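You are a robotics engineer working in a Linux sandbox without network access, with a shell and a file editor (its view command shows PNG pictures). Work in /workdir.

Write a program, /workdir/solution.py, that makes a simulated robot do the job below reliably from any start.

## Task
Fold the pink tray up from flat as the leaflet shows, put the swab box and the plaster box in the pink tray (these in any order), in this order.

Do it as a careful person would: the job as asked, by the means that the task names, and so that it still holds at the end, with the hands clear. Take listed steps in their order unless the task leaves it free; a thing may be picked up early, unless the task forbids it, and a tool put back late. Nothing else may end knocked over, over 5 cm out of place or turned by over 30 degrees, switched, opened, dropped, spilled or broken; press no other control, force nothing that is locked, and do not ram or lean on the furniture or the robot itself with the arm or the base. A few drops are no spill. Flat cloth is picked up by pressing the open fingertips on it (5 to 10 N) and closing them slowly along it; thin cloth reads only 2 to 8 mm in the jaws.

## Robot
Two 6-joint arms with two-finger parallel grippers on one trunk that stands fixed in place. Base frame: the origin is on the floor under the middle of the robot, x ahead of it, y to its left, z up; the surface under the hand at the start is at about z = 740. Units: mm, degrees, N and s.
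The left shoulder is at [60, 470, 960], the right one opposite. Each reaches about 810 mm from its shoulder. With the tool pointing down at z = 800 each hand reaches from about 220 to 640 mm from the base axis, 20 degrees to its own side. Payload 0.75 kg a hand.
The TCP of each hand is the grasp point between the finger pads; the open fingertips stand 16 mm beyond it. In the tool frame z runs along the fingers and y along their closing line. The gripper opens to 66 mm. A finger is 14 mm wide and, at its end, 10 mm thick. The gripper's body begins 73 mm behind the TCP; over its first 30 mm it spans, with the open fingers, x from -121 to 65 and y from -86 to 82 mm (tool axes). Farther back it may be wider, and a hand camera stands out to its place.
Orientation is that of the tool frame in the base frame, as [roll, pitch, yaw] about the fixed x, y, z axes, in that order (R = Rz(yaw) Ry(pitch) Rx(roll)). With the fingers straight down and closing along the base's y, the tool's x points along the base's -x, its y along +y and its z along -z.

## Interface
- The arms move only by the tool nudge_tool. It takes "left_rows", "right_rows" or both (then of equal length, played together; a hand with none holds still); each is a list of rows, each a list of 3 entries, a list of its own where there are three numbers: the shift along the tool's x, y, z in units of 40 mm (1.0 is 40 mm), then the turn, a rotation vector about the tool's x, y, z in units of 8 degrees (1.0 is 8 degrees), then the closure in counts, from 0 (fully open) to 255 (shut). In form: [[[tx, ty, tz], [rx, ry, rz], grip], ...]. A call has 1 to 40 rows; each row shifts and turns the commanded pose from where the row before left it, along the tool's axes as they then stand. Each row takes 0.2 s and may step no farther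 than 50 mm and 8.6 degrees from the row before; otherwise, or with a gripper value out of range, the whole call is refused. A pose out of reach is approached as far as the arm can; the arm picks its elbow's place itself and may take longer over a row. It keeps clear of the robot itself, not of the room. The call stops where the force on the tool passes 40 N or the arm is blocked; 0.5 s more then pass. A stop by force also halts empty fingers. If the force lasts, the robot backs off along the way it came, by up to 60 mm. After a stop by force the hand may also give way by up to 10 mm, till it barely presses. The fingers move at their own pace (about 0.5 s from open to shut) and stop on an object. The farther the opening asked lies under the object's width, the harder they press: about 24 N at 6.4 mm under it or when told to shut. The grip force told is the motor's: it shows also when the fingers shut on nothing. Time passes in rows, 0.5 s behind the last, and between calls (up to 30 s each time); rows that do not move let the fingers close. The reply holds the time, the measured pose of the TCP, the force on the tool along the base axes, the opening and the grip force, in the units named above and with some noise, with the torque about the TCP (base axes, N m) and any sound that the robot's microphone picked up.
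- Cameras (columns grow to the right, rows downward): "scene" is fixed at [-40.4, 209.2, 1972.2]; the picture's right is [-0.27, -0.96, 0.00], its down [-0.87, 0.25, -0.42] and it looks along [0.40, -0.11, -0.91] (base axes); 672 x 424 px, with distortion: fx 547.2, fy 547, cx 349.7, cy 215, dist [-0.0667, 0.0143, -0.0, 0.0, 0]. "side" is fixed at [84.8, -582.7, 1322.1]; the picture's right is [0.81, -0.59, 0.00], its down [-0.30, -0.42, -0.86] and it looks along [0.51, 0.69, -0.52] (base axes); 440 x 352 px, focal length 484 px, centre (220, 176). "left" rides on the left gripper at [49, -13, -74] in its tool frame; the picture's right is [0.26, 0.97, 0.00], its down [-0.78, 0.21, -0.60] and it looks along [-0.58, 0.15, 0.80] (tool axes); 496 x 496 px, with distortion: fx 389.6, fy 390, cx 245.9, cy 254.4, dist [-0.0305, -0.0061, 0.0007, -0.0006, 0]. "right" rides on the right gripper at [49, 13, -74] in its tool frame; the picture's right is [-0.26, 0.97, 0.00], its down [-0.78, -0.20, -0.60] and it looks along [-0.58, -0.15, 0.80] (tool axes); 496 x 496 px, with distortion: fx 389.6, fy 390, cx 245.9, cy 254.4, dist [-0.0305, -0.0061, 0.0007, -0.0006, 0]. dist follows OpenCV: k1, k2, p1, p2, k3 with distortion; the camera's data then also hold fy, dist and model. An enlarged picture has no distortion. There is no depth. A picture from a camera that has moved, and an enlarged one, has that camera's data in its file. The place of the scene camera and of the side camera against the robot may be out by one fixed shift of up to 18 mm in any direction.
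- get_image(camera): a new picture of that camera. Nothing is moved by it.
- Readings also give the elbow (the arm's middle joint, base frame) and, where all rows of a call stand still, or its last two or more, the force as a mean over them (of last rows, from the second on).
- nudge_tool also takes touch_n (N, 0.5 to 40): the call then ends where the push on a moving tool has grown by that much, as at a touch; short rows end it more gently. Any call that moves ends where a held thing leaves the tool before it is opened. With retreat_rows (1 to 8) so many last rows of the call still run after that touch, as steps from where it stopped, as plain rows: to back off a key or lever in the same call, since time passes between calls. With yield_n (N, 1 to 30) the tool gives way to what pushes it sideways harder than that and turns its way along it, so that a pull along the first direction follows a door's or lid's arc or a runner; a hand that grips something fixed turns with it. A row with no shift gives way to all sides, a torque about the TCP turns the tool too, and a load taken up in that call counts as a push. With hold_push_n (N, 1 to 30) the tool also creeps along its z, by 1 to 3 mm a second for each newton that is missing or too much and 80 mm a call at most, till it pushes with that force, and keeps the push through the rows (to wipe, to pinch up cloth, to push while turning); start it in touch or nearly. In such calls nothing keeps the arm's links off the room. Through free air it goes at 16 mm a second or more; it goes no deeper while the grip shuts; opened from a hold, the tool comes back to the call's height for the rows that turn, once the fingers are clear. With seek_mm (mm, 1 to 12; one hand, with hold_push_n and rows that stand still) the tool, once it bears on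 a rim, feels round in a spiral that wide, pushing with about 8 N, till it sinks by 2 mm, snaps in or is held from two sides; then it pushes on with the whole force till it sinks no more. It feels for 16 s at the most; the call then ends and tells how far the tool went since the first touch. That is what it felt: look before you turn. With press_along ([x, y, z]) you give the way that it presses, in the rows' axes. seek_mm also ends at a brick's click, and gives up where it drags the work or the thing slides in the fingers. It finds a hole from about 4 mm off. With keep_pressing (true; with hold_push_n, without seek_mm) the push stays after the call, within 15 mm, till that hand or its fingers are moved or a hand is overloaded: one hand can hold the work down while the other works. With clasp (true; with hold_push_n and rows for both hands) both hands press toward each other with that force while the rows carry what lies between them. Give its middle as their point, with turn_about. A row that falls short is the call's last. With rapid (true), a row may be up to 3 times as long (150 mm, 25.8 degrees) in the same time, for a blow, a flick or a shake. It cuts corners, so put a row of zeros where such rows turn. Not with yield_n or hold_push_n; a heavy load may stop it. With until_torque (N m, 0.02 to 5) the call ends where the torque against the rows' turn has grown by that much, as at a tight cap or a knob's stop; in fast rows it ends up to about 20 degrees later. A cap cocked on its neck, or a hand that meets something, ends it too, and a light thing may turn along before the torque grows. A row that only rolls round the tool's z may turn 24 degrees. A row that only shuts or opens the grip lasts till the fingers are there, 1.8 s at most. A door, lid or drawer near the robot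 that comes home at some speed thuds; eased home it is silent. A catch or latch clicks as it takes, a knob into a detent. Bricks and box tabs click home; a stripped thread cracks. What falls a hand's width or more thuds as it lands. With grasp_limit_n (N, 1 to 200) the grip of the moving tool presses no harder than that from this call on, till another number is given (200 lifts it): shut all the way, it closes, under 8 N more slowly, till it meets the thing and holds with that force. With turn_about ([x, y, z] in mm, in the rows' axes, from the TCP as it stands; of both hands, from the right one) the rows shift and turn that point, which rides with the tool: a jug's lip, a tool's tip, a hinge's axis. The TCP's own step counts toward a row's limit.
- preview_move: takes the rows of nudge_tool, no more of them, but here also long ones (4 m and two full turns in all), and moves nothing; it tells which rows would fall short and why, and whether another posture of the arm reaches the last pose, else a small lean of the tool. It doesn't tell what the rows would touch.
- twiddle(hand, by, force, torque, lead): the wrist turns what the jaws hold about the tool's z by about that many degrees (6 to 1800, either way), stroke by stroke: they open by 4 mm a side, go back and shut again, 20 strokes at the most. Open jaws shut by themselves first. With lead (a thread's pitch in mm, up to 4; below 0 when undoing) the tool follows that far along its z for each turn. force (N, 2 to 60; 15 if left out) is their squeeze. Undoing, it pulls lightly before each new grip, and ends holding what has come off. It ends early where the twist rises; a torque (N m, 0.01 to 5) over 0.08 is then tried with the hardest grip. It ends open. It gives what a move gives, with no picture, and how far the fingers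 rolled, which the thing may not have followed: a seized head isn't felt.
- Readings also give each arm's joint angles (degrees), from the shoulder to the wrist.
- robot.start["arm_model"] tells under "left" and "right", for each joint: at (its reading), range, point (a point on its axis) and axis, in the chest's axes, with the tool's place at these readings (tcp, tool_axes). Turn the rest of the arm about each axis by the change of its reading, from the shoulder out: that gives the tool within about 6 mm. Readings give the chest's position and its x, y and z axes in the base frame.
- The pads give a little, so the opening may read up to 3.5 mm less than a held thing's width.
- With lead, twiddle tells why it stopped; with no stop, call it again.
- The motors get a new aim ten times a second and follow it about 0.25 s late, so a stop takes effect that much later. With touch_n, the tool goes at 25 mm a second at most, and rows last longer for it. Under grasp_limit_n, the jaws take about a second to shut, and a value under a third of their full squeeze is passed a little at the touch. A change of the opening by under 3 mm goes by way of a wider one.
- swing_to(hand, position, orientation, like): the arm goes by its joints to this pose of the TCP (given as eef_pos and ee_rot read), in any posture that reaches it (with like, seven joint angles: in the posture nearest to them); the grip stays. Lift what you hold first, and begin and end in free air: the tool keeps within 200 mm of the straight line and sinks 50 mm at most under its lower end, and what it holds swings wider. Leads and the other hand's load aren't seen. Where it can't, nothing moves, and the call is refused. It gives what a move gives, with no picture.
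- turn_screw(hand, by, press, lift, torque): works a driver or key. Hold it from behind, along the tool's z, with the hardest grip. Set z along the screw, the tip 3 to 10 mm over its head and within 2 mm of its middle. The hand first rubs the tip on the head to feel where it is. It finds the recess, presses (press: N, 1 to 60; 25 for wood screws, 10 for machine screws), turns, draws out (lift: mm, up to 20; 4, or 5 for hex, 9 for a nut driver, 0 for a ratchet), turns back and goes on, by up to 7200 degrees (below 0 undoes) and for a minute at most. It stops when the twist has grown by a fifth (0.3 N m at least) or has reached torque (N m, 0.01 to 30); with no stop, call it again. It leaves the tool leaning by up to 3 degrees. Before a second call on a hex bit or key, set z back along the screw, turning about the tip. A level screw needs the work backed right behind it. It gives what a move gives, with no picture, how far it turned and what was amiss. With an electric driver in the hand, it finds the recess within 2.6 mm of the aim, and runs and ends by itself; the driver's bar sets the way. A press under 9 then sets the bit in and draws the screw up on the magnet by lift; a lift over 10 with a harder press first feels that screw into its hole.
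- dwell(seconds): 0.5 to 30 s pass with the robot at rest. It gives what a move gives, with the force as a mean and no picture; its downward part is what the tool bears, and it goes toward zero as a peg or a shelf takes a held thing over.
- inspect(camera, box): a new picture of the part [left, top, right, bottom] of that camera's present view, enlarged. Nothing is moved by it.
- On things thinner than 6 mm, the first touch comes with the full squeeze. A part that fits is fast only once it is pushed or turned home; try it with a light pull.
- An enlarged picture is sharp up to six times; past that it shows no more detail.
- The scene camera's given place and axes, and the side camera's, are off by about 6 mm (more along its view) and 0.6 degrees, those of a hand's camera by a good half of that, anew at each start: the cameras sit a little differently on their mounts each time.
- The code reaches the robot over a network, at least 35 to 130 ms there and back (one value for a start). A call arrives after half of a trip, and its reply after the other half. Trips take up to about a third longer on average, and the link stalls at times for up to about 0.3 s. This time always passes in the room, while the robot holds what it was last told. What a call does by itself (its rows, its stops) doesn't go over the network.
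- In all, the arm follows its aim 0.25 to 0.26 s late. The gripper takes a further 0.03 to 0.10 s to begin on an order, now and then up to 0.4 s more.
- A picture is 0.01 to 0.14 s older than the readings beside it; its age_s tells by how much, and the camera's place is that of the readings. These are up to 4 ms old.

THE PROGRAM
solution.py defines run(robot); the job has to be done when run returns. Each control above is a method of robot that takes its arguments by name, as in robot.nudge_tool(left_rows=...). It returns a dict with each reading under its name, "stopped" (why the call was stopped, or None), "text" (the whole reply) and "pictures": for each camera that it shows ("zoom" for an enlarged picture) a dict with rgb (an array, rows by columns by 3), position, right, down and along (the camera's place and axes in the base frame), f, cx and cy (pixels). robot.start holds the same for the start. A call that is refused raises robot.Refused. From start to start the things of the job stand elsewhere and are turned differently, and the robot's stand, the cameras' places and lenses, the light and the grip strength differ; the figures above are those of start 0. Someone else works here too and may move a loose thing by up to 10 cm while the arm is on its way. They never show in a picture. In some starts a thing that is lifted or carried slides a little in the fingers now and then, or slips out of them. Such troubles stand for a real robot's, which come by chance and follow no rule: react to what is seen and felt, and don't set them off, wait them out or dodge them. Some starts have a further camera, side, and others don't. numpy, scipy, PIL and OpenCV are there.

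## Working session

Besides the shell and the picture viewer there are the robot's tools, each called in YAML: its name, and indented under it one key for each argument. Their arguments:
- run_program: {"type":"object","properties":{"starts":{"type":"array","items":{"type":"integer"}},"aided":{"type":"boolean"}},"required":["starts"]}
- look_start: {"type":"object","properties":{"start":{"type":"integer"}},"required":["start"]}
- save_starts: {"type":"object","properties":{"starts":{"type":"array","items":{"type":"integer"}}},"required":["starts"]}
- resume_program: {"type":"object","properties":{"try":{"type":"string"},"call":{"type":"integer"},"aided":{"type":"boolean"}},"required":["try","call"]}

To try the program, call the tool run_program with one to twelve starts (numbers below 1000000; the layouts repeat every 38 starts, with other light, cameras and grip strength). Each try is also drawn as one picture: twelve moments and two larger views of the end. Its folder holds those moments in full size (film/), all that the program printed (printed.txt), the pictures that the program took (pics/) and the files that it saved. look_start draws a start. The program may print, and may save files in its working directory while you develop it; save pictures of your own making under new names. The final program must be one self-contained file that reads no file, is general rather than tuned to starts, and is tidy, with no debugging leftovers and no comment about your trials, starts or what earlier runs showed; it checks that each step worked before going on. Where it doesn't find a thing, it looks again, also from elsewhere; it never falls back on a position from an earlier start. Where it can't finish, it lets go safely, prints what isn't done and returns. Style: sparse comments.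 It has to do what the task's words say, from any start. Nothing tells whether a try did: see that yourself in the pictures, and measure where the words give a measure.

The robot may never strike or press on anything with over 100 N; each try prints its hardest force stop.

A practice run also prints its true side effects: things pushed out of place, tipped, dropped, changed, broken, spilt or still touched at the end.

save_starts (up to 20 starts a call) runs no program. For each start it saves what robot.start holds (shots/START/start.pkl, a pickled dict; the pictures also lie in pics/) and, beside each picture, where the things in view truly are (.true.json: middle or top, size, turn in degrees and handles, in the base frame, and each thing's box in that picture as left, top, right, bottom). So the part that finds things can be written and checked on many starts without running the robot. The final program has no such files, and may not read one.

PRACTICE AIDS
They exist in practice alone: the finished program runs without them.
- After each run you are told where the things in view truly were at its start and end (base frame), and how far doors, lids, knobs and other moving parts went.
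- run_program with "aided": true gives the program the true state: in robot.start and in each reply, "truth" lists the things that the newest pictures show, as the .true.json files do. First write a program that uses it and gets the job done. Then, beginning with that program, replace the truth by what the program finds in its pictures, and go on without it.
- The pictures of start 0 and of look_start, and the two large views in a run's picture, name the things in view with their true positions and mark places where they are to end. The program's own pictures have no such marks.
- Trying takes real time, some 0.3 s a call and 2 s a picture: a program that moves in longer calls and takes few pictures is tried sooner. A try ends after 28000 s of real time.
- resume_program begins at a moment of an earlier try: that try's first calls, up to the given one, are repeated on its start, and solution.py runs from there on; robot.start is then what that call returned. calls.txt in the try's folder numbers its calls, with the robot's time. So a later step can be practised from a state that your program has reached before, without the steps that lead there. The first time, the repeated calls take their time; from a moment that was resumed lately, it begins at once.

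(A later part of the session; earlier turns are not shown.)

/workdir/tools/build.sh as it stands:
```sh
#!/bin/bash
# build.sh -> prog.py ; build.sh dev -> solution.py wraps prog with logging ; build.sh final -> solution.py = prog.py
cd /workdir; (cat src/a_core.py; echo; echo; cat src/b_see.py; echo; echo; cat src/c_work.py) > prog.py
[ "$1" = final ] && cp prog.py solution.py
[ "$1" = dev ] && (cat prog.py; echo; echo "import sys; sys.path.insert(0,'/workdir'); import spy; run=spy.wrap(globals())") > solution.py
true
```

View /workdir/runs/065_start1026/film.png

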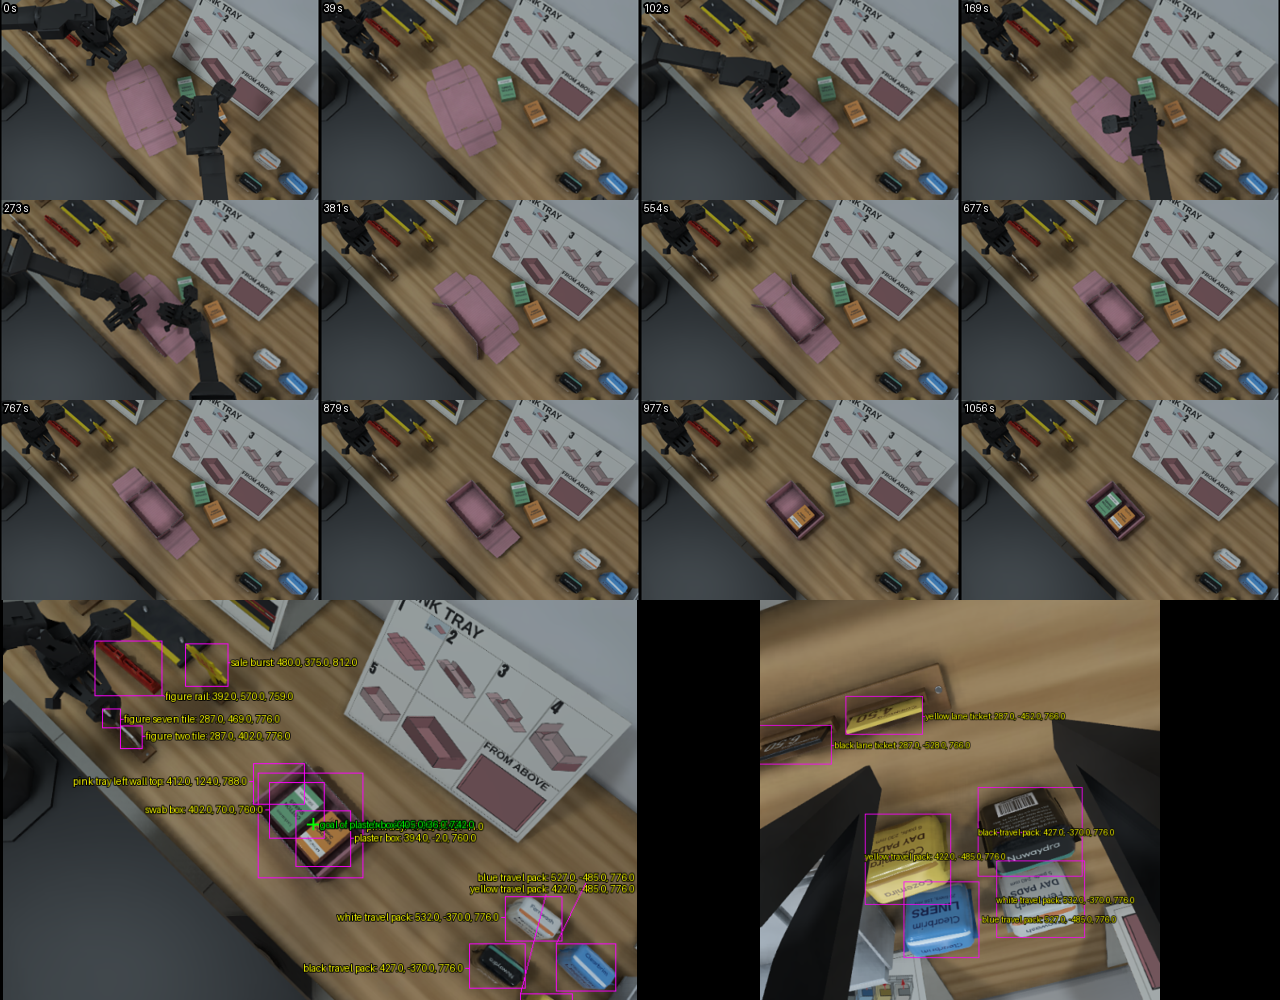

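```bash
cd /workdir; cp -r src state/src_065; cp solution.py state/final_065.py; cat runs/065_start*/printed.txt; grep -h -i "stopped\|heard" runs/065_start1026/calls.txt | cut -c1-220; tools/build.sh dev
```

```text
The tray is folded and holds both boxes.
The tray is folded and holds both boxes.
```

run_program:
  starts: [144,145,23,308,313,326,340,341,305,309,310,315]
  aided: true

```text
start 144: the program ran to its end; ended at 1058 s after 429 calls; force stops 1, the hardest at 40 N; side effects: none; picture: runs/066_start144/film.png
truly, at the start (base frame, mm): pink tray middle [363.0, 93.0, 741.0], turned -67.0 degrees; swab box middle [560.0, 295.0, 758.0], turned 131.0 degrees; pink tray inside top [366.0, 94.0, 742.0], turned -67.0 degrees; plaster box middle [458.0, -156.0, 758.0], turned 21.0 degrees; pink tray right front ear middle [332.0, -46.0, 741.0], turned to 0.0 degrees (shut 90.0, open 0.0); pink tray left outer wall middle [318.0, 198.0, 741.0], turned to 0.0 degrees (shut 90.0, open 0.0); pink tray left back ear middle [394.0, 231.0, 741.0], turned to 0.0 degrees (shut 90.0, open 0.0); pink tray left wall top middle [307.0, 222.0, 741.0], turned to 0.0 degrees (shut 90.0, open 0.0); pink tray left inner wall middle [297.0, 245.0, 741.0], turned to 0.0 degrees (shut 90.0, open 0.0); pink tray front wall middle [285.0, 59.0, 741.0], turned to 0.0 degrees (shut 90.0, open 0.0); sale burst middle [480.0, 425.0, 812.0], turned -90.0 degrees; pink tray right outer wall middle [408.0, -13.0, 741.0], turned to 0.0 degrees (shut 90.0, open 0.0); pink tray right wall top middle [418.0, -36.0, 741.0], turned to 0.0 degrees (shut 90.0, open 0.0); pink tray right inner wall middle [428.0, -60.0, 741.0], turned to 0.0 degrees (shut 90.0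, open 0.0); pink tray back wall middle [440.0, 126.0, 741.0], turned to -0.0 degrees (shut 90.0, open 0.0); pink tray left front ear middle [241.0, 166.0, 741.0], turned to 0.0 degrees (shut 90.0, open 0.0)
truly, at the end (base frame, mm): pink tray middle [404.0, 63.0, 741.0], turned -88.0 degrees; swab box middle [407.0, 101.0, 760.0], turned 92.0 degrees; pink tray inside top [408.0, 63.0, 742.0], turned -88.0 degrees; plaster box middle [401.0, 26.0, 760.0], turned 93.0 degrees; figure two tile middle [287.0, 452.0, 776.0], turned -90.0 degrees; yellow lane ticket middle [287.0, -402.0, 766.0], turned -90.0 degrees; figure seven tile middle [287.0, 519.0, 776.0], turned -90.0 degrees; black lane ticket middle [287.0, -478.0, 766.0], turned -90.0 degrees; yellow travel pack middle [422.0, -435.0, 776.0], turned -85.0 degrees; sale burst middle [480.0, 425.0, 812.0], turned -90.0 degrees; black travel pack middle [427.0, -320.0, 776.0], turned 94.0 degrees; figure zero tile middle [287.0, 587.0, 776.0], turned -90.0 degrees; figure rail middle [392.0, 620.0, 759.0], turned -88.0 degrees; blue travel pack middle [527.0, -435.0, 776.0], turned -94.0 degrees; white travel pack middle [532.0, -320.0, 776.0], turned -87.0 degrees; pink tray left wall top middle [401.0, 151.0, 788.0], turned to 87.6 degrees (shut 90.0, open 0.0)
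truly, parts that move: pink tray right front ear turns from 90 (shut) to 0 (open) degrees: 0 at the start, -74.1 to 165 on the way, 89.5 at the end; pink tray left outer wall turns from 90 (shut) to 0 (open) degrees: 0 at the start, 0 to 90.6 on the way, 89.4 at the end; pink tray left back ear turns from 90 (shut) to 0 (open) degrees: 0 at the start, -72.4 to 170.2 on the way, 89.5 at the end; pink tray left wall top turns from 90 (shut) to 0 (open) degrees: 0 at the start, 0 to 104.4 on the way, 87.6 at the end; pink tray left inner wall turns from 90 (shut) to 0 (open) degrees: 0 at the start, -1.4 to 106.9 on the way, 91.8 at the end; pink tray front wall turns from 90 (shut) to 0 (open) degrees: 0 at the start, 0 to 162.9 on the way, 86.5 at the end; pink tray right outer wall turns from 90 (shut) to 0 (open) degrees: 0 at the start, 0 to 90.5 on the way, 89.4 at the end; pink tray right wall top turns from 90 (shut) to 0 (open) degrees: 0 at the start, 0 to 103.5 on the way, 88.6 at the end

start 145: the program ran to its end; ended at 881 s after 325 calls; force stops 0; side effects: none; picture: runs/066_start145/film.png
truly, at the start (base frame, mm): pink tray middle [437.0, 82.0, 741.0], turned -96.0 degrees; swab box middle [598.0, 88.0, 758.0], turned 51.0 degrees; pink tray inside top [441.0, 82.0, 742.0], turned -96.0 degrees; plaster box middle [597.0, -104.0, 758.0], turned 86.0 degrees; pink tray left front ear middle [367.0, 206.0, 741.0], turned to 0.0 degrees (shut 90.0, open 0.0); pink tray left wall top middle [452.0, 222.0, 741.0], turned to 0.0 degrees (shut 90.0, open 0.0); pink tray left outer wall middle [449.0, 196.0, 741.0], turned to 0.0 degrees (shut 90.0, open 0.0); pink tray left inner wall middle [455.0, 247.0, 741.0], turned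 to 0.0 degrees (shut 90.0, open 0.0); pink tray front wall middle [353.0, 92.0, 741.0], turned to 0.0 degrees (shut 90.0, open 0.0); pink tray right inner wall middle [419.0, -82.0, 741.0], turned to 0.0 degrees (shut 90.0, open 0.0); pink tray right front ear middle [342.0, -23.0, 741.0], turned to 0.0 degrees (shut 90.0, open 0.0); pink tray right wall top middle [421.0, -57.0, 741.0], turned to 0.0 degrees (shut 90.0, open 0.0); black travel pack middle [477.0, -270.0, 776.0], turned 94.0 degrees; pink tray left back ear middle [532.0, 188.0, 741.0], turned to 0.0 degrees (shut 90.0, open 0.0); pink tray right outer wall middle [424.0, -31.0, 741.0], turned to 0.0 degrees (shut 90.0, open 0.0); yellow lane ticket middle [337.0, -353.0, 766.0], turned -90.0 degrees
truly, at the end (base frame, mm): pink tray middle [399.0, 85.0, 741.0], turned -93.0 degrees; swab box middle [402.0, 122.0, 760.0], turned 86.0 degrees; pink tray inside top [403.0, 85.0, 742.0], turned -93.0 degrees; plaster box middle [400.0, 48.0, 760.0], turned 88.0 degrees; black lane ticket middle [337.0, -428.0, 766.0], turned -90.0 degrees; yellow lane ticket middle [337.0, -353.0, 766.0], turned -90.0 degrees; figure two tile middle [337.0, 502.0, 776.0], turned -90.0 degrees; yellow travel pack middle [472.0, -385.0, 776.0], turned -85.0 degrees; sale burst middle [530.0, 475.0, 812.0], turned -90.0 degrees; black travel pack middle [477.0, -270.0, 776.0], turned 94.0 degrees; pink tray left front ear middle [369.0, 176.0, 764.0], turned to 89.5 degrees (shut 90.0, open 0.0); pink tray left wall top middle [404.0, 174.0, 788.0], turned to 88.8 degrees (shut 90.0, open 0.0); pink tray left outer wall middle [404.0, 176.0, 765.0], turned to 89.4 degrees (shut 90.0, open 0.0); pink tray left inner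 wall middle [404.0, 171.0, 765.0], turned to 90.9 degrees (shut 90.0, open 0.0); pink tray left back ear middle [440.0, 172.0, 764.0], turned to 89.5 degrees (shut 90.0, open 0.0); blue travel pack middle [577.0, -385.0, 776.0], turned -94.0 degrees
truly, parts that move: pink tray left front ear turns from 90 (shut) to 0 (open) degrees: 0 at the start, -75.6 to 170.1 on the way, 89.5 at the end; pink tray left wall top turns from 90 (shut) to 0 (open) degrees: 0 at the start, 0 to 103.2 on the way, 88.8 at the end; pink tray left outer wall turns from 90 (shut) to 0 (open) degrees: 0 at the start, 0 to 90.7 on the way, 89.4 at the end; pink tray left inner wall turns from 90 (shut) to 0 (open) degrees: 0 at the start, -0.1 to 107.7 on the way, 90.9 at the end; pink tray front wall turns from 90 (shut) to 0 (open) degrees: 0 at the start, 0 to 163.5 on the way, 87.8 at the end; pink tray right inner wall turns from 90 (shut) to 0 (open) degrees: 0 at the start, -0.2 to 108.1 on the way, 90.7 at the end; pink tray right front ear turns from 90 (shut) to 0 (open) degrees: 0 at the start, -75.6 to 163.2 on the way, 89.5 at the end; pink tray right wall top turns from 90 (shut) to 0 (open) degrees: 0 at the start, 0 to 103.3 on the way, 89.6 at the end

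start 23: the program ran to its end; ended at 997 s after 362 calls; force stops 0; side effects: none; picture: runs/066_start23/film.png
truly, at the start (base frame, mm): pink tray middle [406.0, 127.0, 741.0], turned -86.0 degrees; swab box middle [553.0, 203.0, 758.0], turned -86.0 degrees; pink tray inside top [410.0, 127.0, 742.0], turned -86.0 degrees; plaster box middle [551.0, 88.0, 758.0], turned -5.0 degrees; pink tray left inner wall middle [393.0, 292.0, 741.0], turned to 0.0 degrees (shut 90.0, open 0.0); pink tray left wall top middle [395.0, 267.0, 741.0], turned to 0.0 degrees (shut 90.0, open 0.0); pink tray left outer wall middle [397.0, 241.0, 741.0], turned to 0.0 degrees (shut 90.0, open 0.0); pink tray left front ear middle [314.0, 236.0, 741.0], turned to 0.0 degrees (shut 90.0, open 0.0); pink tray left back ear middle [480.0, 248.0, 741.0], turned to 0.0 degrees (shut 90.0, open 0.0); pink tray right front ear middle [332.0, 6.0, 741.0], turned to 0.0 degrees (shut 90.0, open 0.0); sale burst middle [479.0, 525.0, 812.0], turned -90.0 degrees; pink tray front wall middle [321.0, 121.0, 741.0], turned to 0.0 degrees (shut 90.0, open 0.0); pink tray right outer wall middle [414.0, 13.0, 741.0], turned to 0.0 degrees (shut 90.0, open 0.0); pink tray right wall top middle [416.0, -13.0, 741.0], turned to 0.0 degrees (shut 90.0, open 0.0); pink tray right inner wall middle [418.0, -38.0, 741.0], turned to 0.0 degrees (shut 90.0, open 0.0); pink tray back wall middle [490.0, 134.0, 741.0], turned to -0.0 degrees (shut 90.0, open 0.0)
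truly, at the end (base frame, mm): pink tray middle [399.0, 97.0, 741.0], turned -91.0 degrees; swab box middle [399.0, 137.0, 760.0], turned -91.0 degrees; pink tray inside top [403.0, 97.0, 742.0], turned -91.0 degrees; plaster box middle [401.0, 67.0, 760.0], turned 88.0 degrees; black lane ticket middle [287.0, -377.0, 766.0], turned -90.0 degrees; yellow lane ticket middle [287.0, -302.0, 766.0], turned -90.0 degrees; yellow travel pack middle [422.0, -335.0, 776.0], turned -85.0 degrees; figure two tile middle [286.0, 553.0, 776.0], turned -90.0 degrees; sale burst middle [479.0, 525.0, 812.0], turned -90.0 degrees; pink tray left wall top middle [400.0, 185.0, 788.0], turned to 88.2 degrees (shut 90.0, open 0.0); pink tray left front ear middle [365.0, 186.0, 764.0], turned to 89.5 degrees (shut 90.0, open 0.0); pink tray left outer wall middle [400.0, 188.0, 765.0], turned to 89.4 degrees (shut 90.0, open 0.0); pink tray left inner wall middle [400.0, 183.0, 765.0], turned to 91.0 degrees (shut 90.0, open 0.0); black travel pack middle [427.0, -220.0, 776.0], turned 94.0 degrees; blue travel pack middle [527.0, -335.0, 776.0], turned -94.0 degrees; pink tray left back ear middle [435.0, 185.0, 764.0], turned to 89.5 degrees (shut 90.0, open 0.0)
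truly, parts that move: pink tray left inner wall turns from 90 (shut) to 0 (open) degrees: 0 at the start, -1.6 to 107.5 on the way, 91 at the end; pink tray left wall top turns from 90 (shut) to 0 (open) degrees: 0 at the start, 0 to 104 on the way, 88.2 at the end; pink tray left outer wall turns from 90 (shut) to 0 (open) degrees: 0 at the start, 0 to 90.6 on the way, 89.4 at the end; pink tray left front ear turns from 90 (shut) to 0 (open) degrees: 0 at the start, -74.1 to 172 on the way, 89.5 at the end; pink tray left back ear turns from 90 (shut) to 0 (open) degrees: 0 at the start, -74.1 to 168.9 on the way, 89.5 at the end; pink tray right front ear turns from 90 (shut) to 0 (open) degrees: 0 at the start, -74.1 to 169 on the way, 89.5 at the end; pink tray front wall turns from 90 (shut) to 0 (open) degrees: 0 at the start, 0 to 162.9 on the way, 87.1 at the end; pink tray right outer wall turns from 90 (shut) to 0 (open) degrees: 0 at the start, -0.1 to 90 on the way, 89.4 at the end

start 308: the program ran to its end; ended at 1005 s after 368 calls; force stops 1, the hardest at 40 N; side effects: none; picture: runs/066_start308/film.png
truly, at the start (base frame, mm): pink tray middle [392.0, 139.0, 741.0], turned -86.0 degrees; swab box middle [551.0, 132.0, 758.0], turned -73.0 degrees; pink tray inside top [396.0, 139.0, 742.0], turned -86.0 degrees; plaster box middle [499.0, -157.0, 758.0], turned 115.0 degrees; pink tray left outer wall middle [384.0, 253.0, 741.0], turned to 0.0 degrees (shut 90.0, open 0.0); pink tray left front ear middle [301.0, 248.0, 741.0], turned to 0.0 degrees (shut 90.0, open 0.0); pink tray left wall top middle [382.0, 279.0, 741.0], turned to 0.0 degrees (shut 90.0, open 0.0); sale burst middle [480.0, 425.0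, 812.0], turned -90.0 degrees; pink tray left inner wall middle [380.0, 304.0, 741.0], turned to 0.0 degrees (shut 90.0, open 0.0); pink tray front wall middle [308.0, 133.0, 741.0], turned to 0.0 degrees (shut 90.0, open 0.0); pink tray left back ear middle [467.0, 260.0, 741.0], turned to 0.0 degrees (shut 90.0, open 0.0); pink tray right front ear middle [317.0, 19.0, 741.0], turned to 0.0 degrees (shut 90.0, open 0.0); pink tray back wall middle [476.0, 145.0, 741.0], turned to -0.0 degrees (shut 90.0, open 0.0); pink tray right inner wall middle [404.0, -26.0, 741.0], turned to 0.0 degrees (shut 90.0, open 0.0); pink tray right wall top middle [402.0, -1.0, 741.0], turned to 0.0 degrees (shut 90.0, open 0.0); pink tray right outer wall middle [400.0, 25.0, 741.0], turned to 0.0 degrees (shut 90.0, open 0.0)
truly, at the end (base frame, mm): pink tray middle [407.0, 68.0, 741.0], turned -92.0 degrees; swab box middle [406.0, 109.0, 760.0], turned -92.0 degrees; pink tray inside top [411.0, 68.0, 742.0], turned -92.0 degrees; plaster box middle [406.0, 32.0, 760.0], turned 90.0 degrees; yellow lane ticket middle [287.0, -402.0, 766.0], turned -90.0 degrees; figure two tile middle [287.0, 452.0, 776.0], turned -90.0 degrees; black lane ticket middle [287.0, -478.0, 766.0], turned -90.0 degrees; figure seven tile middle [287.0, 519.0, 776.0], turned -90.0 degrees; yellow travel pack middle [422.0, -435.0, 776.0], turned -85.0 degrees; sale burst middle [480.0, 425.0, 812.0], turned -90.0 degrees; black travel pack middle [427.0, -320.0, 776.0], turned 94.0 degrees; figure zero tile middle [287.0, 587.0, 776.0], turned -90.0 degrees; blue travel pack middle [527.0, -435.0, 776.0], turned -94.0 degrees; white travel pack middle [532.0, -320.0, 776.0], turned -87.0 degrees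; pink tray left front ear middle [374.0, 158.0, 764.0], turned to 89.5 degrees (shut 90.0, open 0.0); pink tray left wall top middle [410.0, 157.0, 788.0], turned to 87.8 degrees (shut 90.0, open 0.0)
truly, parts that move: pink tray left outer wall turns from 90 (shut) to 0 (open) degrees: 0 at the start, 0 to 90.6 on the way, 89.4 at the end; pink tray left front ear turns from 90 (shut) to 0 (open) degrees: 0 at the start, -75.1 to 166.1 on the way, 89.5 at the end; pink tray left wall top turns from 90 (shut) to 0 (open) degrees: 0 at the start, -0.1 to 104.1 on the way, 87.8 at the end; pink tray left inner wall turns from 90 (shut) to 0 (open) degrees: 0 at the start, -1.5 to 108.7 on the way, 91.9 at the end; pink tray front wall turns from 90 (shut) to 0 (open) degrees: 0 at the start, 0 to 163.3 on the way, 87.9 at the end; pink tray left back ear turns from 90 (shut) to 0 (open) degrees: 0 at the start, -73 to 172 on the way, 89.5 at the end; pink tray right front ear turns from 90 (shut) to 0 (open) degrees: 0 at the start, -75.1 to 163.9 on the way, 89.5 at the end; pink tray back wall turns from 90 (shut) to 0 (open) degrees: -0 at the start, -0 to 162.3 on the way, 88 at the end

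start 313: the program ran to its end; ended at 1012 s after 363 calls; force stops 1, the hardest at 40 N; side effects: none; picture: runs/066_start313/film.png
truly, at the start (base frame, mm): pink tray middle [388.0, -63.0, 741.0], turned -84.0 degrees; swab box middle [555.0, 19.0, 758.0], turned -125.0 degrees; pink tray inside top [392.0, -63.0, 742.0], turned -84.0 degrees; plaster box middle [556.0, -103.0, 758.0], turned -127.0 degrees; pink tray right wall top middle [403.0, -203.0, 741.0], turned to 0.0 degrees (shut 90.0, open 0.0); pink tray right outer wall middle [400.0, -177.0, 741.0], turned to 0.0 degrees (shut 90.0, open 0.0); pink tray right inner wall middle [405.0, -228.0, 741.0], turned to 0.0 degrees (shut 90.0, open 0.0); pink tray right front ear middle [317.0, -187.0, 741.0], turned to 0.0 degrees (shut 90.0, open 0.0); pink tray right back ear middle [482.0, -169.0, 741.0], turned to 0.0 degrees (shut 90.0, open 0.0); pink tray front wall middle [303.0, -72.0, 741.0], turned to 0.0 degrees (shut 90.0, open 0.0); pink tray back wall middle [472.0, -54.0, 741.0], turned to -0.0 degrees (shut 90.0, open 0.0); pink tray left outer wall middle [375.0, 51.0, 741.0], turned to 0.0 degrees (shut 90.0, open 0.0); pink tray left front ear middle [293.0, 42.0, 741.0], turned to 0.0 degrees (shut 90.0, open 0.0); pink tray left wall top middle [373.0, 76.0, 741.0], turned to 0.0 degrees (shut 90.0, open 0.0); pink tray left back ear middle [458.0, 60.0, 741.0], turned to 0.0 degrees (shut 90.0, open 0.0); figure rail middle [392.0, 420.0, 759.0], turned -88.0 degrees
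truly, at the end (base frame, mm): pink tray middle [400.0, -85.0, 741.0], turned -90.0 degrees; swab box middle [401.0, -56.0, 760.0], turned -90.0 degrees; pink tray inside top [404.0, -85.0, 742.0], turned -90.0 degrees; plaster box middle [405.0, -132.0, 760.0], turned 92.0 degrees; figure zero tile middle [287.0, 387.0, 776.0], turned -90.0 degrees; figure seven tile middle [287.0, 319.0, 776.0], turned -90.0 degrees; figure rail middle [392.0, 420.0, 759.0], turned -88.0 degrees; figure two tile middle [287.0, 252.0, 776.0], turned -90.0 degrees; black travel pack middle [427.0, -520.0, 776.0], turned 94.0 degrees; pink tray right front ear middle [365.0, -174.0, 764.0], turned to 89.5 degrees (shut 90.0, open 0.0); pink tray right wall top middle [401.0, -174.0, 788.0], turned to 88.9 degrees (shut 90.0, open 0.0); pink tray right outer wall middle [401.0, -176.0, 765.0], turned to 89.4 degrees (shut 90.0, open 0.0); sign foot middle [507.0, 420.0, 754.0], turned -90.0 degrees; pink tray right inner wall middle [401.0, -171.0, 765.0], turned to 90.6 degrees (shut 90.0, open 0.0); sale burst middle [480.0, 225.0, 812.0], turned -90.0 degrees; pink tray right back ear middle [436.0, -174.0, 764.0], turned to 89.5 degrees (shut 90.0, open 0.0)
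truly, parts that move: pink tray right wall top turns from 90 (shut) to 0 (open) degrees: 0 at the start, -1.1 to 103.7 on the way, 88.9 at the end; pink tray right outer wall turns from 90 (shut) to 0 (open) degrees: 0 at the start, 0 to 90.6 on the way, 89.4 at the end; pink tray right inner wall turns from 90 (shut) to 0 (open) degrees: 0 at the start, -1.6 to 106.6 on the way, 90.6 at the end; pink tray right front ear turns from 90 (shut) to 0 (open) degrees: 0 at the start, -74.9 to 171 on the way, 89.5 at the end; pink tray right back ear turns from 90 (shut) to 0 (open) degrees: 0 at the start, -72.8 to 169.7 on the way, 89.5 at the end; pink tray front wall turns from 90 (shut) to 0 (open) degrees: 0 at the start, 0 to 163.2 on the way, 87.6 at the end; pink tray back wall turns from 90 (shut) to 0 (open) degrees: -0 at the start, -0 to 162.3 on the way, 87.7 at the end; pink tray left outer wall turns from 90 (shut) to 0 (open) degrees: 0 at the start, 0 to 90.5 on the way, 89.4 at the end

start 326: the program ran to its end; ended at 916 s after 340 calls; force stops 2, the hardest at 40 N; side effects: none; picture: runs/066_start326/film.png
truly, at the start (base frame, mm): pink tray middle [457.0, 3.0, 741.0], turned -103.0 degrees; swab box middle [582.0, 194.0, 759.0], turned -26.0 degrees; pink tray inside top [461.0, 2.0, 742.0], turned -103.0 degrees; plaster box middle [567.0, -179.0, 758.0], turned -13.0 degrees; pink tray right front ear middle [351.0, -91.0, 741.0], turned to -0.0 degrees (shut 90.0, open 0.0); pink tray right wall top middle [427.0, -134.0, 741.0], turned to -0.0 degrees (shut 90.0, open 0.0); pink tray right inner wall middle [421.0, -159.0, 741.0], turned to -0.0 degrees (shut 90.0, open 0.0); pink tray right outer wall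 middle [432.0, -109.0, 741.0], turned to 0.0 degrees (shut 90.0, open 0.0); figure zero tile middle [337.0, 537.0, 776.0], turned -90.0 degrees; pink tray front wall middle [375.0, 21.0, 741.0], turned to -0.0 degrees (shut 90.0, open 0.0); figure rail middle [442.0, 570.0, 759.0], turned -88.0 degrees; pink tray right back ear middle [513.0, -127.0, 741.0], turned to 0.0 degrees (shut 90.0, open 0.0); figure seven tile middle [337.0, 469.0, 776.0], turned -90.0 degrees; pink tray back wall middle [540.0, -15.0, 741.0], turned to 0.0 degrees (shut 90.0, open 0.0); black travel pack middle [477.0, -370.0, 776.0], turned 94.0 degrees; sign foot middle [557.0, 570.0, 754.0], turned -90.0 degrees
truly, at the end (base frame, mm): pink tray middle [400.0, 30.0, 741.0], turned -92.0 degrees; swab box middle [399.0, 65.0, 760.0], turned 88.0 degrees; pink tray inside top [404.0, 30.0, 742.0], turned -92.0 degrees; plaster box middle [401.0, -10.0, 760.0], turned -92.0 degrees; figure two tile middle [337.0, 402.0, 776.0], turned -90.0 degrees; figure seven tile middle [337.0, 469.0, 776.0], turned -90.0 degrees; yellow lane ticket middle [337.0, -452.0, 766.0], turned -90.0 degrees; figure zero tile middle [337.0, 537.0, 776.0], turned -90.0 degrees; black lane ticket middle [337.0, -528.0, 766.0], turned -90.0 degrees; black travel pack middle [477.0, -370.0, 776.0], turned 94.0 degrees; yellow travel pack middle [472.0, -485.0, 776.0], turned -85.0 degrees; sale burst middle [530.0, 375.0, 812.0], turned -90.0 degrees; figure rail middle [442.0, 570.0, 759.0], turned -88.0 degrees; white travel pack middle [582.0, -370.0, 776.0], turned -87.0 degrees; blue travel pack middle [577.0, -485.0, 776.0], turned -94.0 degrees; pink tray left wall top middle [402.0, 118.0, 788.0],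 turned to 88.1 degrees (shut 90.0, open 0.0)
truly, parts that move: pink tray right front ear turns from 90 (shut) to 0 (open) degrees: -0 at the start, -74.6 to 163.6 on the way, 89.5 at the end; pink tray right wall top turns from 90 (shut) to 0 (open) degrees: -0 at the start, -0 to 103.7 on the way, 87.8 at the end; pink tray right inner wall turns from 90 (shut) to 0 (open) degrees: -0 at the start, -0.1 to 108.5 on the way, 92.6 at the end; pink tray right outer wall turns from 90 (shut) to 0 (open) degrees: 0 at the start, 0 to 90.5 on the way, 89.4 at the end; pink tray front wall turns from 90 (shut) to 0 (open) degrees: -0 at the start, -0 to 163.1 on the way, 87.5 at the end; pink tray right back ear turns from 90 (shut) to 0 (open) degrees: 0 at the start, -73.1 to 169.5 on the way, 89.5 at the end; pink tray back wall turns from 90 (shut) to 0 (open) degrees: 0 at the start, 0 to 162.4 on the way, 88.2 at the end; pink tray left front ear turns from 90 (shut) to 0 (open) degrees: -0 at the start, -74.6 to 168.5 on the way, 89.5 at the end

start 340: the program ran to its end; ended at 982 s after 381 calls; force stops 0; side effects: none; picture: runs/066_start340/film.png
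truly, at the start (base frame, mm): pink tray middle [333.0, 180.0, 741.0], turned -109.0 degrees; swab box middle [553.0, 210.0, 758.0], turned 123.0 degrees; pink tray inside top [337.0, 179.0, 742.0], turned -109.0 degrees; plaster box middle [549.0, -45.0, 758.0], turned 109.0 degrees; black lane ticket middle [287.0, -428.0, 766.0], turned -90.0 degrees; yellow travel pack middle [422.0, -385.0, 776.0], turned -85.0 degrees; blue travel pack middle [527.0, -385.0, 776.0], turned -94.0 degrees; sale burst middle [480.0, 475.0, 812.0], turned -90.0 degrees; yellow lane ticket middle [287.0, -353.0, 766.0], turned -90.0 degrees; pink tray left front ear middle [292.0, 316.0, 741.0], turned to 0.0 degrees (shut 90.0, open 0.0); pink tray left wall top middle [379.0, 313.0, 741.0], turned to 0.0 degrees (shut 90.0, open 0.0); pink tray left inner wall middle [387.0, 337.0, 741.0], turned to 0.0 degrees (shut 90.0, open 0.0); pink tray left outer wall middle [371.0, 288.0, 741.0], turned to 0.0 degrees (shut 90.0, open 0.0); figure two tile middle [287.0, 502.0, 776.0], turned -90.0 degrees; pink tray front wall middle [253.0, 208.0, 741.0], turned to 0.0 degrees (shut 90.0, open 0.0); pink tray left back ear middle [449.0, 262.0, 741.0], turned to 0.0 degrees (shut 90.0, open 0.0)
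truly, at the end (base frame, mm): pink tray middle [403.0, 78.0, 741.0], turned -91.0 degrees; swab box middle [405.0, 117.0, 760.0], turned 88.0 degrees; pink tray inside top [407.0, 78.0, 742.0], turned -91.0 degrees; plaster box middle [402.0, 44.0, 760.0], turned 89.0 degrees; black lane ticket middle [287.0, -428.0, 766.0], turned -90.0 degrees; yellow lane ticket middle [287.0, -353.0, 766.0], turned -90.0 degrees; figure two tile middle [287.0, 502.0, 776.0], turned -90.0 degrees; yellow travel pack middle [422.0, -385.0, 776.0], turned -85.0 degrees; figure seven tile middle [287.0, 569.0, 776.0], turned -90.0 degrees; sale burst middle [480.0, 475.0, 812.0], turned -90.0 degrees; black travel pack middle [427.0, -270.0, 776.0], turned 94.0 degrees; pink tray left front ear middle [369.0, 168.0, 764.0], turned to 89.5 degrees (shut 90.0, open 0.0); pink tray left wall top middle [405.0, 167.0, 788.0], turned to 88.4 degrees (shut 90.0, open 0.0); blue travel pack middle [527.0, -385.0, 776.0], turned -94.0 degrees; figure zero tile middle [287.0, 637.0, 776.0], turned -90.0 degrees; pink tray left outer wall middle [405.0, 169.0, 765.0], turned to 89.4 degrees (shut 90.0, open 0.0)
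truly, parts that move: pink tray left front ear turns from 90 (shut) to 0 (open) degrees: 0 at the start, -73.9 to 172 on the way, 89.5 at the end; pink tray left wall top turns from 90 (shut) to 0 (open) degrees: 0 at the start, 0 to 103.9 on the way, 88.4 at the end; pink tray left inner wall turns from 90 (shut) to 0 (open) degrees: 0 at the start, -1.6 to 108.3 on the way, 91.3 at the end; pink tray left outer wall turns from 90 (shut) to 0 (open) degrees: 0 at the start, 0 to 90.6 on the way, 89.4 at the end; pink tray front wall turns from 90 (shut) to 0 (open) degrees: 0 at the start, 0 to 162.8 on the way, 86.8 at the end; pink tray left back ear turns from 90 (shut) to 0 (open) degrees: 0 at the start, -73.3 to 169 on the way, 89.5 at the end; pink tray back wall turns from 90 (shut) to 0 (open) degrees: -0 at the start, -0 to 162.4 on the way, 88.2 at the end; pink tray right outer wall turns from 90 (shut) to 0 (open) degrees: 0 at the start, -0.1 to 90.4 on the way, 89.4 at the end

start 341: the program ran to its end; ended at 1155 s after 423 calls; force stops 0; side effects: none; picture: runs/066_start341/film.png
truly, at the start (base frame, mm): pink tray middle [401.0, 144.0, 741.0], turned -86.0 degrees; swab box middle [501.0, 333.0, 758.0], turned 54.0 degrees; pink tray inside top [405.0, 144.0, 742.0], turned -86.0 degrees; plaster box middle [513.0, -15.0, 759.0], turned 3.0 degrees; sale burst middle [479.0, 525.0, 812.0], turned -90.0 degrees; black lane ticket middle [287.0, -377.0, 766.0], turned -90.0 degrees; yellow travel pack middle [422.0, -335.0, 776.0], turned -85.0 degrees; pink tray left inner wall middle [391.0, 309.0, 741.0], turned to -0.0 degrees (shut 90.0, open 0.0); pink tray left wall top middle [393.0, 284.0, 741.0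], turned to -0.0 degrees (shut 90.0, open 0.0); figure two tile middle [286.0, 553.0, 776.0], turned -90.0 degrees; pink tray left outer wall middle [394.0, 258.0, 741.0], turned to 0.0 degrees (shut 90.0, open 0.0); pink tray left front ear middle [311.0, 253.0, 741.0], turned to -0.0 degrees (shut 90.0, open 0.0); blue travel pack middle [527.0, -335.0, 776.0], turned -94.0 degrees; pink tray left back ear middle [477.0, 264.0, 741.0], turned to 0.0 degrees (shut 90.0, open 0.0); figure seven tile middle [286.0, 620.0, 776.0], turned -90.0 degrees; pink tray front wall middle [317.0, 138.0, 741.0], turned to -0.0 degrees (shut 90.0, open 0.0)
truly, at the end (base frame, mm): pink tray middle [408.0, 114.0, 741.0], turned -90.0 degrees; swab box middle [409.0, 158.0, 760.0], turned 89.0 degrees; pink tray inside top [412.0, 114.0, 742.0], turned -90.0 degrees; plaster box middle [408.0, 87.0, 760.0], turned 87.0 degrees; black lane ticket middle [287.0, -377.0, 766.0], turned -90.0 degrees; yellow lane ticket middle [287.0, -302.0, 766.0], turned -90.0 degrees; yellow travel pack middle [422.0, -335.0, 776.0], turned -85.0 degrees; figure two tile middle [286.0, 553.0, 776.0], turned -90.0 degrees; sale burst middle [479.0, 525.0, 812.0], turned -90.0 degrees; pink tray left wall top middle [408.0, 203.0, 788.0], turned to 88.2 degrees (shut 90.0, open 0.0); pink tray left front ear middle [373.0, 203.0, 764.0], turned to 89.5 degrees (shut 90.0, open 0.0); figure seven tile middle [286.0, 620.0, 776.0], turned -90.0 degrees; black travel pack middle [427.0, -220.0, 776.0], turned 94.0 degrees; pink tray left outer wall middle [408.0, 205.0, 765.0], turned to 89.4 degrees (shut 90.0, open 0.0); pink tray left inner wall middle [408.0, 200.0, 765.0], turned to 91.4 degrees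 (shut 90.0, open 0.0); blue travel pack middle [527.0, -335.0, 776.0], turned -94.0 degrees
truly, parts that move: pink tray left inner wall turns from 90 (shut) to 0 (open) degrees: -0 at the start, -0.7 to 107.3 on the way, 91.4 at the end; pink tray left wall top turns from 90 (shut) to 0 (open) degrees: -0 at the start, -0.9 to 103.9 on the way, 88.2 at the end; pink tray left outer wall turns from 90 (shut) to 0 (open) degrees: 0 at the start, 0 to 90.5 on the way, 89.4 at the end; pink tray left front ear turns from 90 (shut) to 0 (open) degrees: -0 at the start, -74.5 to 169.5 on the way, 89.5 at the end; pink tray left back ear turns from 90 (shut) to 0 (open) degrees: 0 at the start, -73.1 to 169.6 on the way, 89.5 at the end; pink tray front wall turns from 90 (shut) to 0 (open) degrees: -0 at the start, -0 to 163.1 on the way, 87.4 at the end; pink tray back wall turns from 90 (shut) to 0 (open) degrees: -0 at the start, -0.1 to 162.3 on the way, 87.9 at the end; pink tray right front ear turns from 90 (shut) to 0 (open) degrees: 0 at the start, -74.5 to 164.8 on the way, 89.5 at the end

start 305: the program ran to its end; ended at 888 s after 341 calls; force stops 1, the hardest at 40 N; side effects: none; picture: runs/066_start305/film.png
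truly, at the start (base frame, mm): pink tray middle [359.0, 70.0, 741.0], turned -70.0 degrees; swab box middle [532.0, 4.0, 758.0], turned -9.0 degrees; pink tray inside top [363.0, 71.0, 742.0], turned -70.0 degrees; plaster box middle [559.0, -166.0, 758.0], turned 4.0 degrees; pink tray right front ear middle [321.0, -67.0, 741.0], turned to 0.0 degrees (shut 90.0, open 0.0); pink tray right inner wall middle [416.0, -86.0, 741.0], turned to 0.0 degrees (shut 90.0, open 0.0); sale burst middle [480.0, 325.0, 812.0], turned -90.0 degrees; pink tray right wall top middle [407.0, -62.0, 741.0], turned to 0.0 degrees (shut 90.0, open 0.0); pink tray right outer wall middle [399.0, -38.0, 741.0], turned to 0.0 degrees (shut 90.0, open 0.0); pink tray front wall middle [280.0, 41.0, 741.0], turned to 0.0 degrees (shut 90.0, open 0.0); pink tray left back ear middle [398.0, 206.0, 741.0], turned to 0.0 degrees (shut 90.0, open 0.0); pink tray right back ear middle [477.0, -10.0, 741.0], turned to 0.0 degrees (shut 90.0, open 0.0); pink tray left outer wall middle [320.0, 177.0, 741.0], turned to 0.0 degrees (shut 90.0, open 0.0); pink tray left wall top middle [312.0, 202.0, 741.0], turned to 0.0 degrees (shut 90.0, open 0.0); pink tray left inner wall middle [303.0, 225.0, 741.0], turned to 0.0 degrees (shut 90.0, open 0.0); figure two tile middle [287.0, 352.0, 776.0], turned -90.0 degrees
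truly, at the end (base frame, mm): pink tray middle [402.0, -25.0, 741.0], turned -85.0 degrees; swab box middle [400.0, 7.0, 760.0], turned 94.0 degrees; pink tray inside top [406.0, -25.0, 742.0], turned -85.0 degrees; plaster box middle [406.0, -64.0, 760.0], turned 96.0 degrees; figure seven tile middle [287.0, 419.0, 776.0], turned -90.0 degrees; figure two tile middle [287.0, 352.0, 776.0], turned -90.0 degrees; figure zero tile middle [287.0, 487.0, 776.0], turned -90.0 degrees; yellow lane ticket middle [287.0, -502.0, 766.0], turned -90.0 degrees; black travel pack middle [427.0, -420.0, 776.0], turned 94.0 degrees; figure rail middle [392.0, 520.0, 759.0], turned -88.0 degrees; sale burst middle [480.0, 325.0, 812.0], turned -90.0 degrees; black lane ticket middle [287.0, -577.0, 766.0], turned -90.0 degrees; yellow travel pack middle [422.0, -535.0, 776.0], turned -85.0 degrees; white travel pack middle [532.0, -420.0, 776.0], turned -87.0 degrees; sign foot middle [507.0, 520.0, 754.0], turned -90.0 degrees; blue travel pack middle [527.0, -535.0, 776.0], turned -94.0 degrees
truly, parts that move: pink tray right front ear turns from 90 (shut) to 0 (open) degrees: 0 at the start, -74.4 to 170.3 on the way, 89.5 at the end; pink tray right inner wall turns from 90 (shut) to 0 (open) degrees: 0 at the start, -1.3 to 108.5 on the way, 92.4 at the end; pink tray right wall top turns from 90 (shut) to 0 (open) degrees: 0 at the start, 0 to 103.4 on the way, 87.3 at the end; pink tray right outer wall turns from 90 (shut) to 0 (open) degrees: 0 at the start, 0 to 90.5 on the way, 89.4 at the end; pink tray front wall turns from 90 (shut) to 0 (open) degrees: 0 at the start, 0 to 163 on the way, 87.5 at the end; pink tray left back ear turns from 90 (shut) to 0 (open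) degrees: 0 at the start, -73.1 to 171.1 on the way, 89.5 at the end; pink tray right back ear turns from 90 (shut) to 0 (open) degrees: 0 at the start, -73.1 to 168 on the way, 89.5 at the end; pink tray left outer wall turns from 90 (shut) to 0 (open) degrees: 0 at the start, -0.1 to 90.6 on the way, 89.4 at the end

start 309: the program ran to its end; ended at 1002 s after 354 calls; force stops 0; side effects: none; picture: runs/066_start309/film.png
truly, at the start (base frame, mm): pink tray middle [388.0, -109.0, 741.0], turned -85.0 degrees; swab box middle [585.0, 66.0, 758.0], turned -7.0 degrees; pink tray inside top [392.0, -109.0, 742.0], turned -85.0 degrees; plaster box middle [600.0, -97.0, 758.0], turned 158.0 degrees; pink tray front wall middle [304.0, -117.0, 741.0], turned to 0.0 degrees (shut 90.0, open 0.0); pink tray right front ear middle [316.0, -231.0, 741.0], turned to 0.0 degrees (shut 90.0, open 0.0); figure zero tile middle [337.0, 437.0, 776.0], turned -90.0 degrees; figure rail middle [442.0, 470.0, 759.0], turned -88.0 degrees; pink tray right outer wall middle [398.0, -223.0, 741.0], turned to 0.0 degrees (shut 90.0, open 0.0); pink tray right wall top middle [401.0, -249.0, 741.0], turned to 0.0 degrees (shut 90.0, open 0.0); pink tray right inner wall middle [403.0, -274.0, 741.0], turned to 0.0 degrees (shut 90.0, open 0.0); pink tray left front ear middle [295.0, -2.0, 741.0], turned to 0.0 degrees (shut 90.0, open 0.0); pink tray back wall middle [472.0, -102.0, 741.0], turned to -0.0 degrees (shut 90.0, open 0.0); pink tray right back ear middle [481.0, -216.0, 741.0], turned to 0.0 degrees (shut 90.0, open 0.0); pink tray left outer wall middle [378.0, 5.0, 741.0], turned to 0.0 degrees (shut 90.0, open 0.0); pink tray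 left wall top middle [375.0, 31.0, 741.0], turned to 0.0 degrees (shut 90.0, open 0.0)
truly, at the end (base frame, mm): pink tray middle [407.0, -44.0, 741.0], turned -87.0 degrees; swab box middle [405.0, -5.0, 760.0], turned 93.0 degrees; pink tray inside top [411.0, -43.0, 742.0], turned -87.0 degrees; plaster box middle [414.0, -76.0, 760.0], turned 94.0 degrees; figure zero tile middle [337.0, 437.0, 776.0], turned -90.0 degrees; figure seven tile middle [337.0, 369.0, 776.0], turned -90.0 degrees; figure two tile middle [337.0, 302.0, 776.0], turned -90.0 degrees; yellow lane ticket middle [337.0, -552.0, 766.0], turned -90.0 degrees; figure rail middle [442.0, 470.0, 759.0], turned -88.0 degrees; black travel pack middle [477.0, -470.0, 776.0], turned 94.0 degrees; black lane ticket middle [337.0, -628.0, 766.0], turned -90.0 degrees; sale burst middle [529.0, 275.0, 812.0], turned -90.0 degrees; pink tray right front ear middle [376.0, -134.0, 764.0], turned to 89.5 degrees (shut 90.0, open 0.0); yellow travel pack middle [472.0, -585.0, 776.0], turned -85.0 degrees; pink tray right wall top middle [412.0, -132.0, 788.0], turned to 88.9 degrees (shut 90.0, open 0.0); pink tray right outer wall middle [412.0, -135.0, 765.0], turned to 89.4 degrees (shut 90.0, open 0.0)
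truly, parts that move: pink tray front wall turns from 90 (shut) to 0 (open) degrees: 0 at the start, 0 to 162.7 on the way, 86.8 at the end; pink tray right front ear turns from 90 (shut) to 0 (open) degrees: 0 at the start, -73.6 to 170.7 on the way, 89.5 at the end; pink tray right outer wall turns from 90 (shut) to 0 (open) degrees: 0 at the start, 0 to 90.6 on the way, 89.4 at the end; pink tray right wall top turns from 90 (shut) to 0 (open) degrees: 0 at the start, 0 to 103.9 on the way, 88.9 at the end; pink tray right inner wall turns from 90 (shut) to 0 (open) degrees: 0 at the start, -1.6 to 106.6 on the way, 90.7 at the end; pink tray left front ear turns from 90 (shut) to 0 (open) degrees: 0 at the start, -73.6 to 172 on the way, 89.5 at the end; pink tray back wall turns from 90 (shut) to 0 (open) degrees: -0 at the start, -0 to 161.9 on the way, 87.3 at the end; pink tray right back ear turns from 90 (shut) to 0 (open) degrees: 0 at the start, -70.6 to 170.2 on the way, 89.5 at the end

start 310: the program ran to its end; ended at 991 s after 398 calls; force stops 0; side effects: none; picture: runs/066_start310/film.png
truly, at the start (base frame, mm): pink tray middle [328.0, 20.0, 741.0], turned 63.0 degrees; swab box middle [537.0, 87.0, 758.0], turned -66.0 degrees; pink tray inside top [325.0, 22.0, 742.0], turned 63.0 degrees; plaster box middle [531.0, -84.0, 758.0], turned 91.0 degrees; pink tray left front ear middle [350.0, -120.0, 741.0], turned to 0.0 degrees (shut 90.0, open 0.0); pink tray left wall top middle [264.0, -105.0, 741.0], turned to 0.0 degrees (shut 90.0, open 0.0); pink tray left inner wall middle [253.0, -127.0, 741.0], turned to 0.0 degrees (shut 90.0, open 0.0); pink tray left outer wall middle [276.0, -82.0, 741.0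], turned to 0.0 degrees (shut 90.0, open 0.0); pink tray front wall middle [403.0, -18.0, 741.0], turned to 0.0 degrees (shut 90.0, open 0.0); pink tray left back ear middle [202.0, -44.0, 741.0], turned to 0.0 degrees (shut 90.0, open 0.0); black travel pack middle [427.0, -420.0, 776.0], turned 94.0 degrees; pink tray right back ear middle [307.0, 161.0, 741.0], turned to 0.0 degrees (shut 90.0, open 0.0); pink tray back wall middle [253.0, 59.0, 741.0], turned to -0.0 degrees (shut 90.0, open 0.0); white travel pack middle [532.0, -420.0, 776.0], turned -87.0 degrees; pink tray right outer wall middle [380.0, 122.0, 741.0], turned to 0.0 degrees (shut 90.0, open 0.0); pink tray right front ear middle [454.0, 85.0, 741.0], turned to 0.0 degrees (shut 90.0, open 0.0)
truly, at the end (base frame, mm): pink tray middle [399.0, -32.0, 741.0], turned 92.0 degrees; swab box middle [393.0, 6.0, 760.0], turned -89.0 degrees; pink tray inside top [395.0, -32.0, 742.0], turned 92.0 degrees; plaster box middle [400.0, -69.0, 760.0], turned 91.0 degrees; figure seven tile middle [287.0, 419.0, 776.0], turned -90.0 degrees; figure two tile middle [287.0, 352.0, 776.0], turned -90.0 degrees; figure zero tile middle [287.0, 487.0, 776.0], turned -90.0 degrees; yellow lane ticket middle [287.0, -502.0, 766.0], turned -90.0 degrees; black travel pack middle [427.0, -420.0, 776.0], turned 94.0 degrees; black lane ticket middle [287.0, -577.0, 766.0], turned -90.0 degrees; sale burst middle [480.0, 325.0, 812.0], turned -90.0 degrees; yellow travel pack middle [422.0, -535.0, 776.0], turned -85.0 degrees; figure rail middle [392.0, 520.0, 759.0], turned -88.0 degrees; white travel pack middle [532.0, -420.0, 776.0], turned -87.0 degrees; blue travel pack middle [527.0, -535.0, 776.0],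 turned -94.0 degrees; sign foot middle [507.0, 520.0, 754.0], turned -90.0 degrees
truly, parts that move: pink tray left front ear turns from 90 (shut) to 0 (open) degrees: 0 at the start, -72.2 to 171.7 on the way, 89.5 at the end; pink tray left wall top turns from 90 (shut) to 0 (open) degrees: 0 at the start, 0 to 104 on the way, 87.8 at the end; pink tray left inner wall turns from 90 (shut) to 0 (open) degrees: 0 at the start, 0 to 108.2 on the way, 91.9 at the end; pink tray left outer wall turns from 90 (shut) to 0 (open) degrees: 0 at the start, -0.1 to 90.5 on the way, 89.4 at the end; pink tray front wall turns from 90 (shut) to 0 (open) degrees: 0 at the start, 0 to 162.1 on the way, 87.4 at the end; pink tray left back ear turns from 90 (shut) to 0 (open) degrees: 0 at the start, -75.1 to 167.7 on the way, 89.5 at the end; pink tray right back ear turns from 90 (shut) to 0 (open) degrees: 0 at the start, -75.1 to 165.5 on the way, 89.5 at the end; pink tray back wall turns from 90 (shut) to 0 (open) degrees: -0 at the start, -0 to 163.4 on the way, 87.9 at the end

start 315: the program ran to its end; ended at 862 s after 325 calls; force stops 0; side effects: none; picture: runs/066_start315/film.png
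truly, at the start (base frame, mm): pink tray middle [367.0, 128.0, 741.0], turned -88.0 degrees; swab box middle [558.0, 120.0, 758.0], turned -52.0 degrees; pink tray inside top [371.0, 128.0, 742.0], turned -88.0 degrees; plaster box middle [545.0, -33.0, 758.0], turned 4.0 degrees; pink tray left inner wall middle [362.0, 294.0, 741.0], turned to 0.0 degrees (shut 90.0, open 0.0); sale burst middle [480.0, 525.0, 812.0], turned -90.0 degrees; pink tray left back ear middle [446.0, 246.0, 741.0], turned to 0.0 degrees (shut 90.0, open 0.0); pink tray left wall top middle [363.0, 268.0, 741.0], turned to 0.0 degrees (shut 90.0, open 0.0); pink tray left outer wall middle [363.0, 243.0, 741.0], turned to 0.0 degrees (shut 90.0, open 0.0); pink tray left front ear middle [280.0, 241.0, 741.0], turned to 0.0 degrees (shut 90.0, open 0.0); pink tray back wall middle [451.0, 131.0, 741.0], turned to -0.0 degrees (shut 90.0, open 0.0); figure two tile middle [287.0, 552.0, 776.0], turned -90.0 degrees; pink tray front wall middle [282.0, 126.0, 741.0], turned to 0.0 degrees (shut 90.0, open 0.0); shelf tray leaflet middle [730.0, 192.0, 873.0], turned -89.0 degrees; figure seven tile middle [287.0, 619.0, 776.0], turned -90.0 degrees; pink tray right back ear middle [454.0, 16.0, 741.0], turned to 0.0 degrees (shut 90.0, open 0.0)
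truly, at the end (base frame, mm): pink tray middle [399.0, 111.0, 741.0], turned -89.0 degrees; swab box middle [402.0, 156.0, 760.0], turned -90.0 degrees; pink tray inside top [403.0, 111.0, 742.0], turned -89.0 degrees; plaster box middle [400.0, 83.0, 760.0], turned -89.0 degrees; black lane ticket middle [287.0, -378.0, 766.0], turned -90.0 degrees; yellow lane ticket middle [287.0, -302.0, 766.0], turned -90.0 degrees; yellow travel pack middle [422.0, -335.0, 776.0], turned -85.0 degrees; figure two tile middle [287.0, 552.0, 776.0], turned -90.0 degrees; sale burst middle [480.0, 525.0, 812.0], turned -90.0 degrees; pink tray left wall top middle [398.0, 199.0, 788.0], turned to 87.8 degrees (shut 90.0, open 0.0); pink tray left front ear middle [363.0, 199.0, 764.0], turned to 89.5 degrees (shut 90.0, open 0.0); pink tray left outer wall middle [398.0, 202.0, 765.0], turned to 89.4 degrees (shut 90.0, open 0.0); pink tray left inner wall middle [398.0, 197.0, 765.0], turned to 91.8 degrees (shut 90.0, open 0.0); black travel pack middle [427.0, -220.0, 776.0], turned 94.0 degrees; pink tray left back ear middle [433.0, 200.0, 764.0], turned to 89.5 degrees (shut 90.0, open 0.0); figure seven tile middle [287.0, 619.0, 776.0], turned -90.0 degrees
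truly, parts that move: pink tray left inner wall turns from 90 (shut) to 0 (open) degrees: 0 at the start, -0.9 to 108.4 on the way, 91.8 at the end; pink tray left back ear turns from 90 (shut) to 0 (open) degrees: 0 at the start, -74.1 to 170.1 on the way, 89.5 at the end; pink tray left wall top turns from 90 (shut) to 0 (open) degrees: 0 at the start, 0 to 102.9 on the way, 87.8 at the end; pink tray left outer wall turns from 90 (shut) to 0 (open) degrees: 0 at the start, 0 to 90.6 on the way, 89.4 at the end; pink tray left front ear turns from 90 (shut) to 0 (open) degrees: 0 at the start, -74.1 to 172 on the way, 89.5 at the end; pink tray back wall turns from 90 (shut) to 0 (open) degrees: -0 at the start, -0 to 162.8 on the way, 88.1 at the end; pink tray front wall turns from 90 (shut) to 0 (open) degrees: 0 at the start, 0 to 162.9 on the way, 86.9 at the end; pink tray right back ear turns from 90 (shut) to 0 (open) degrees: 0 at the start, -74.1 to 172 on the way, 89.5 at the end
```

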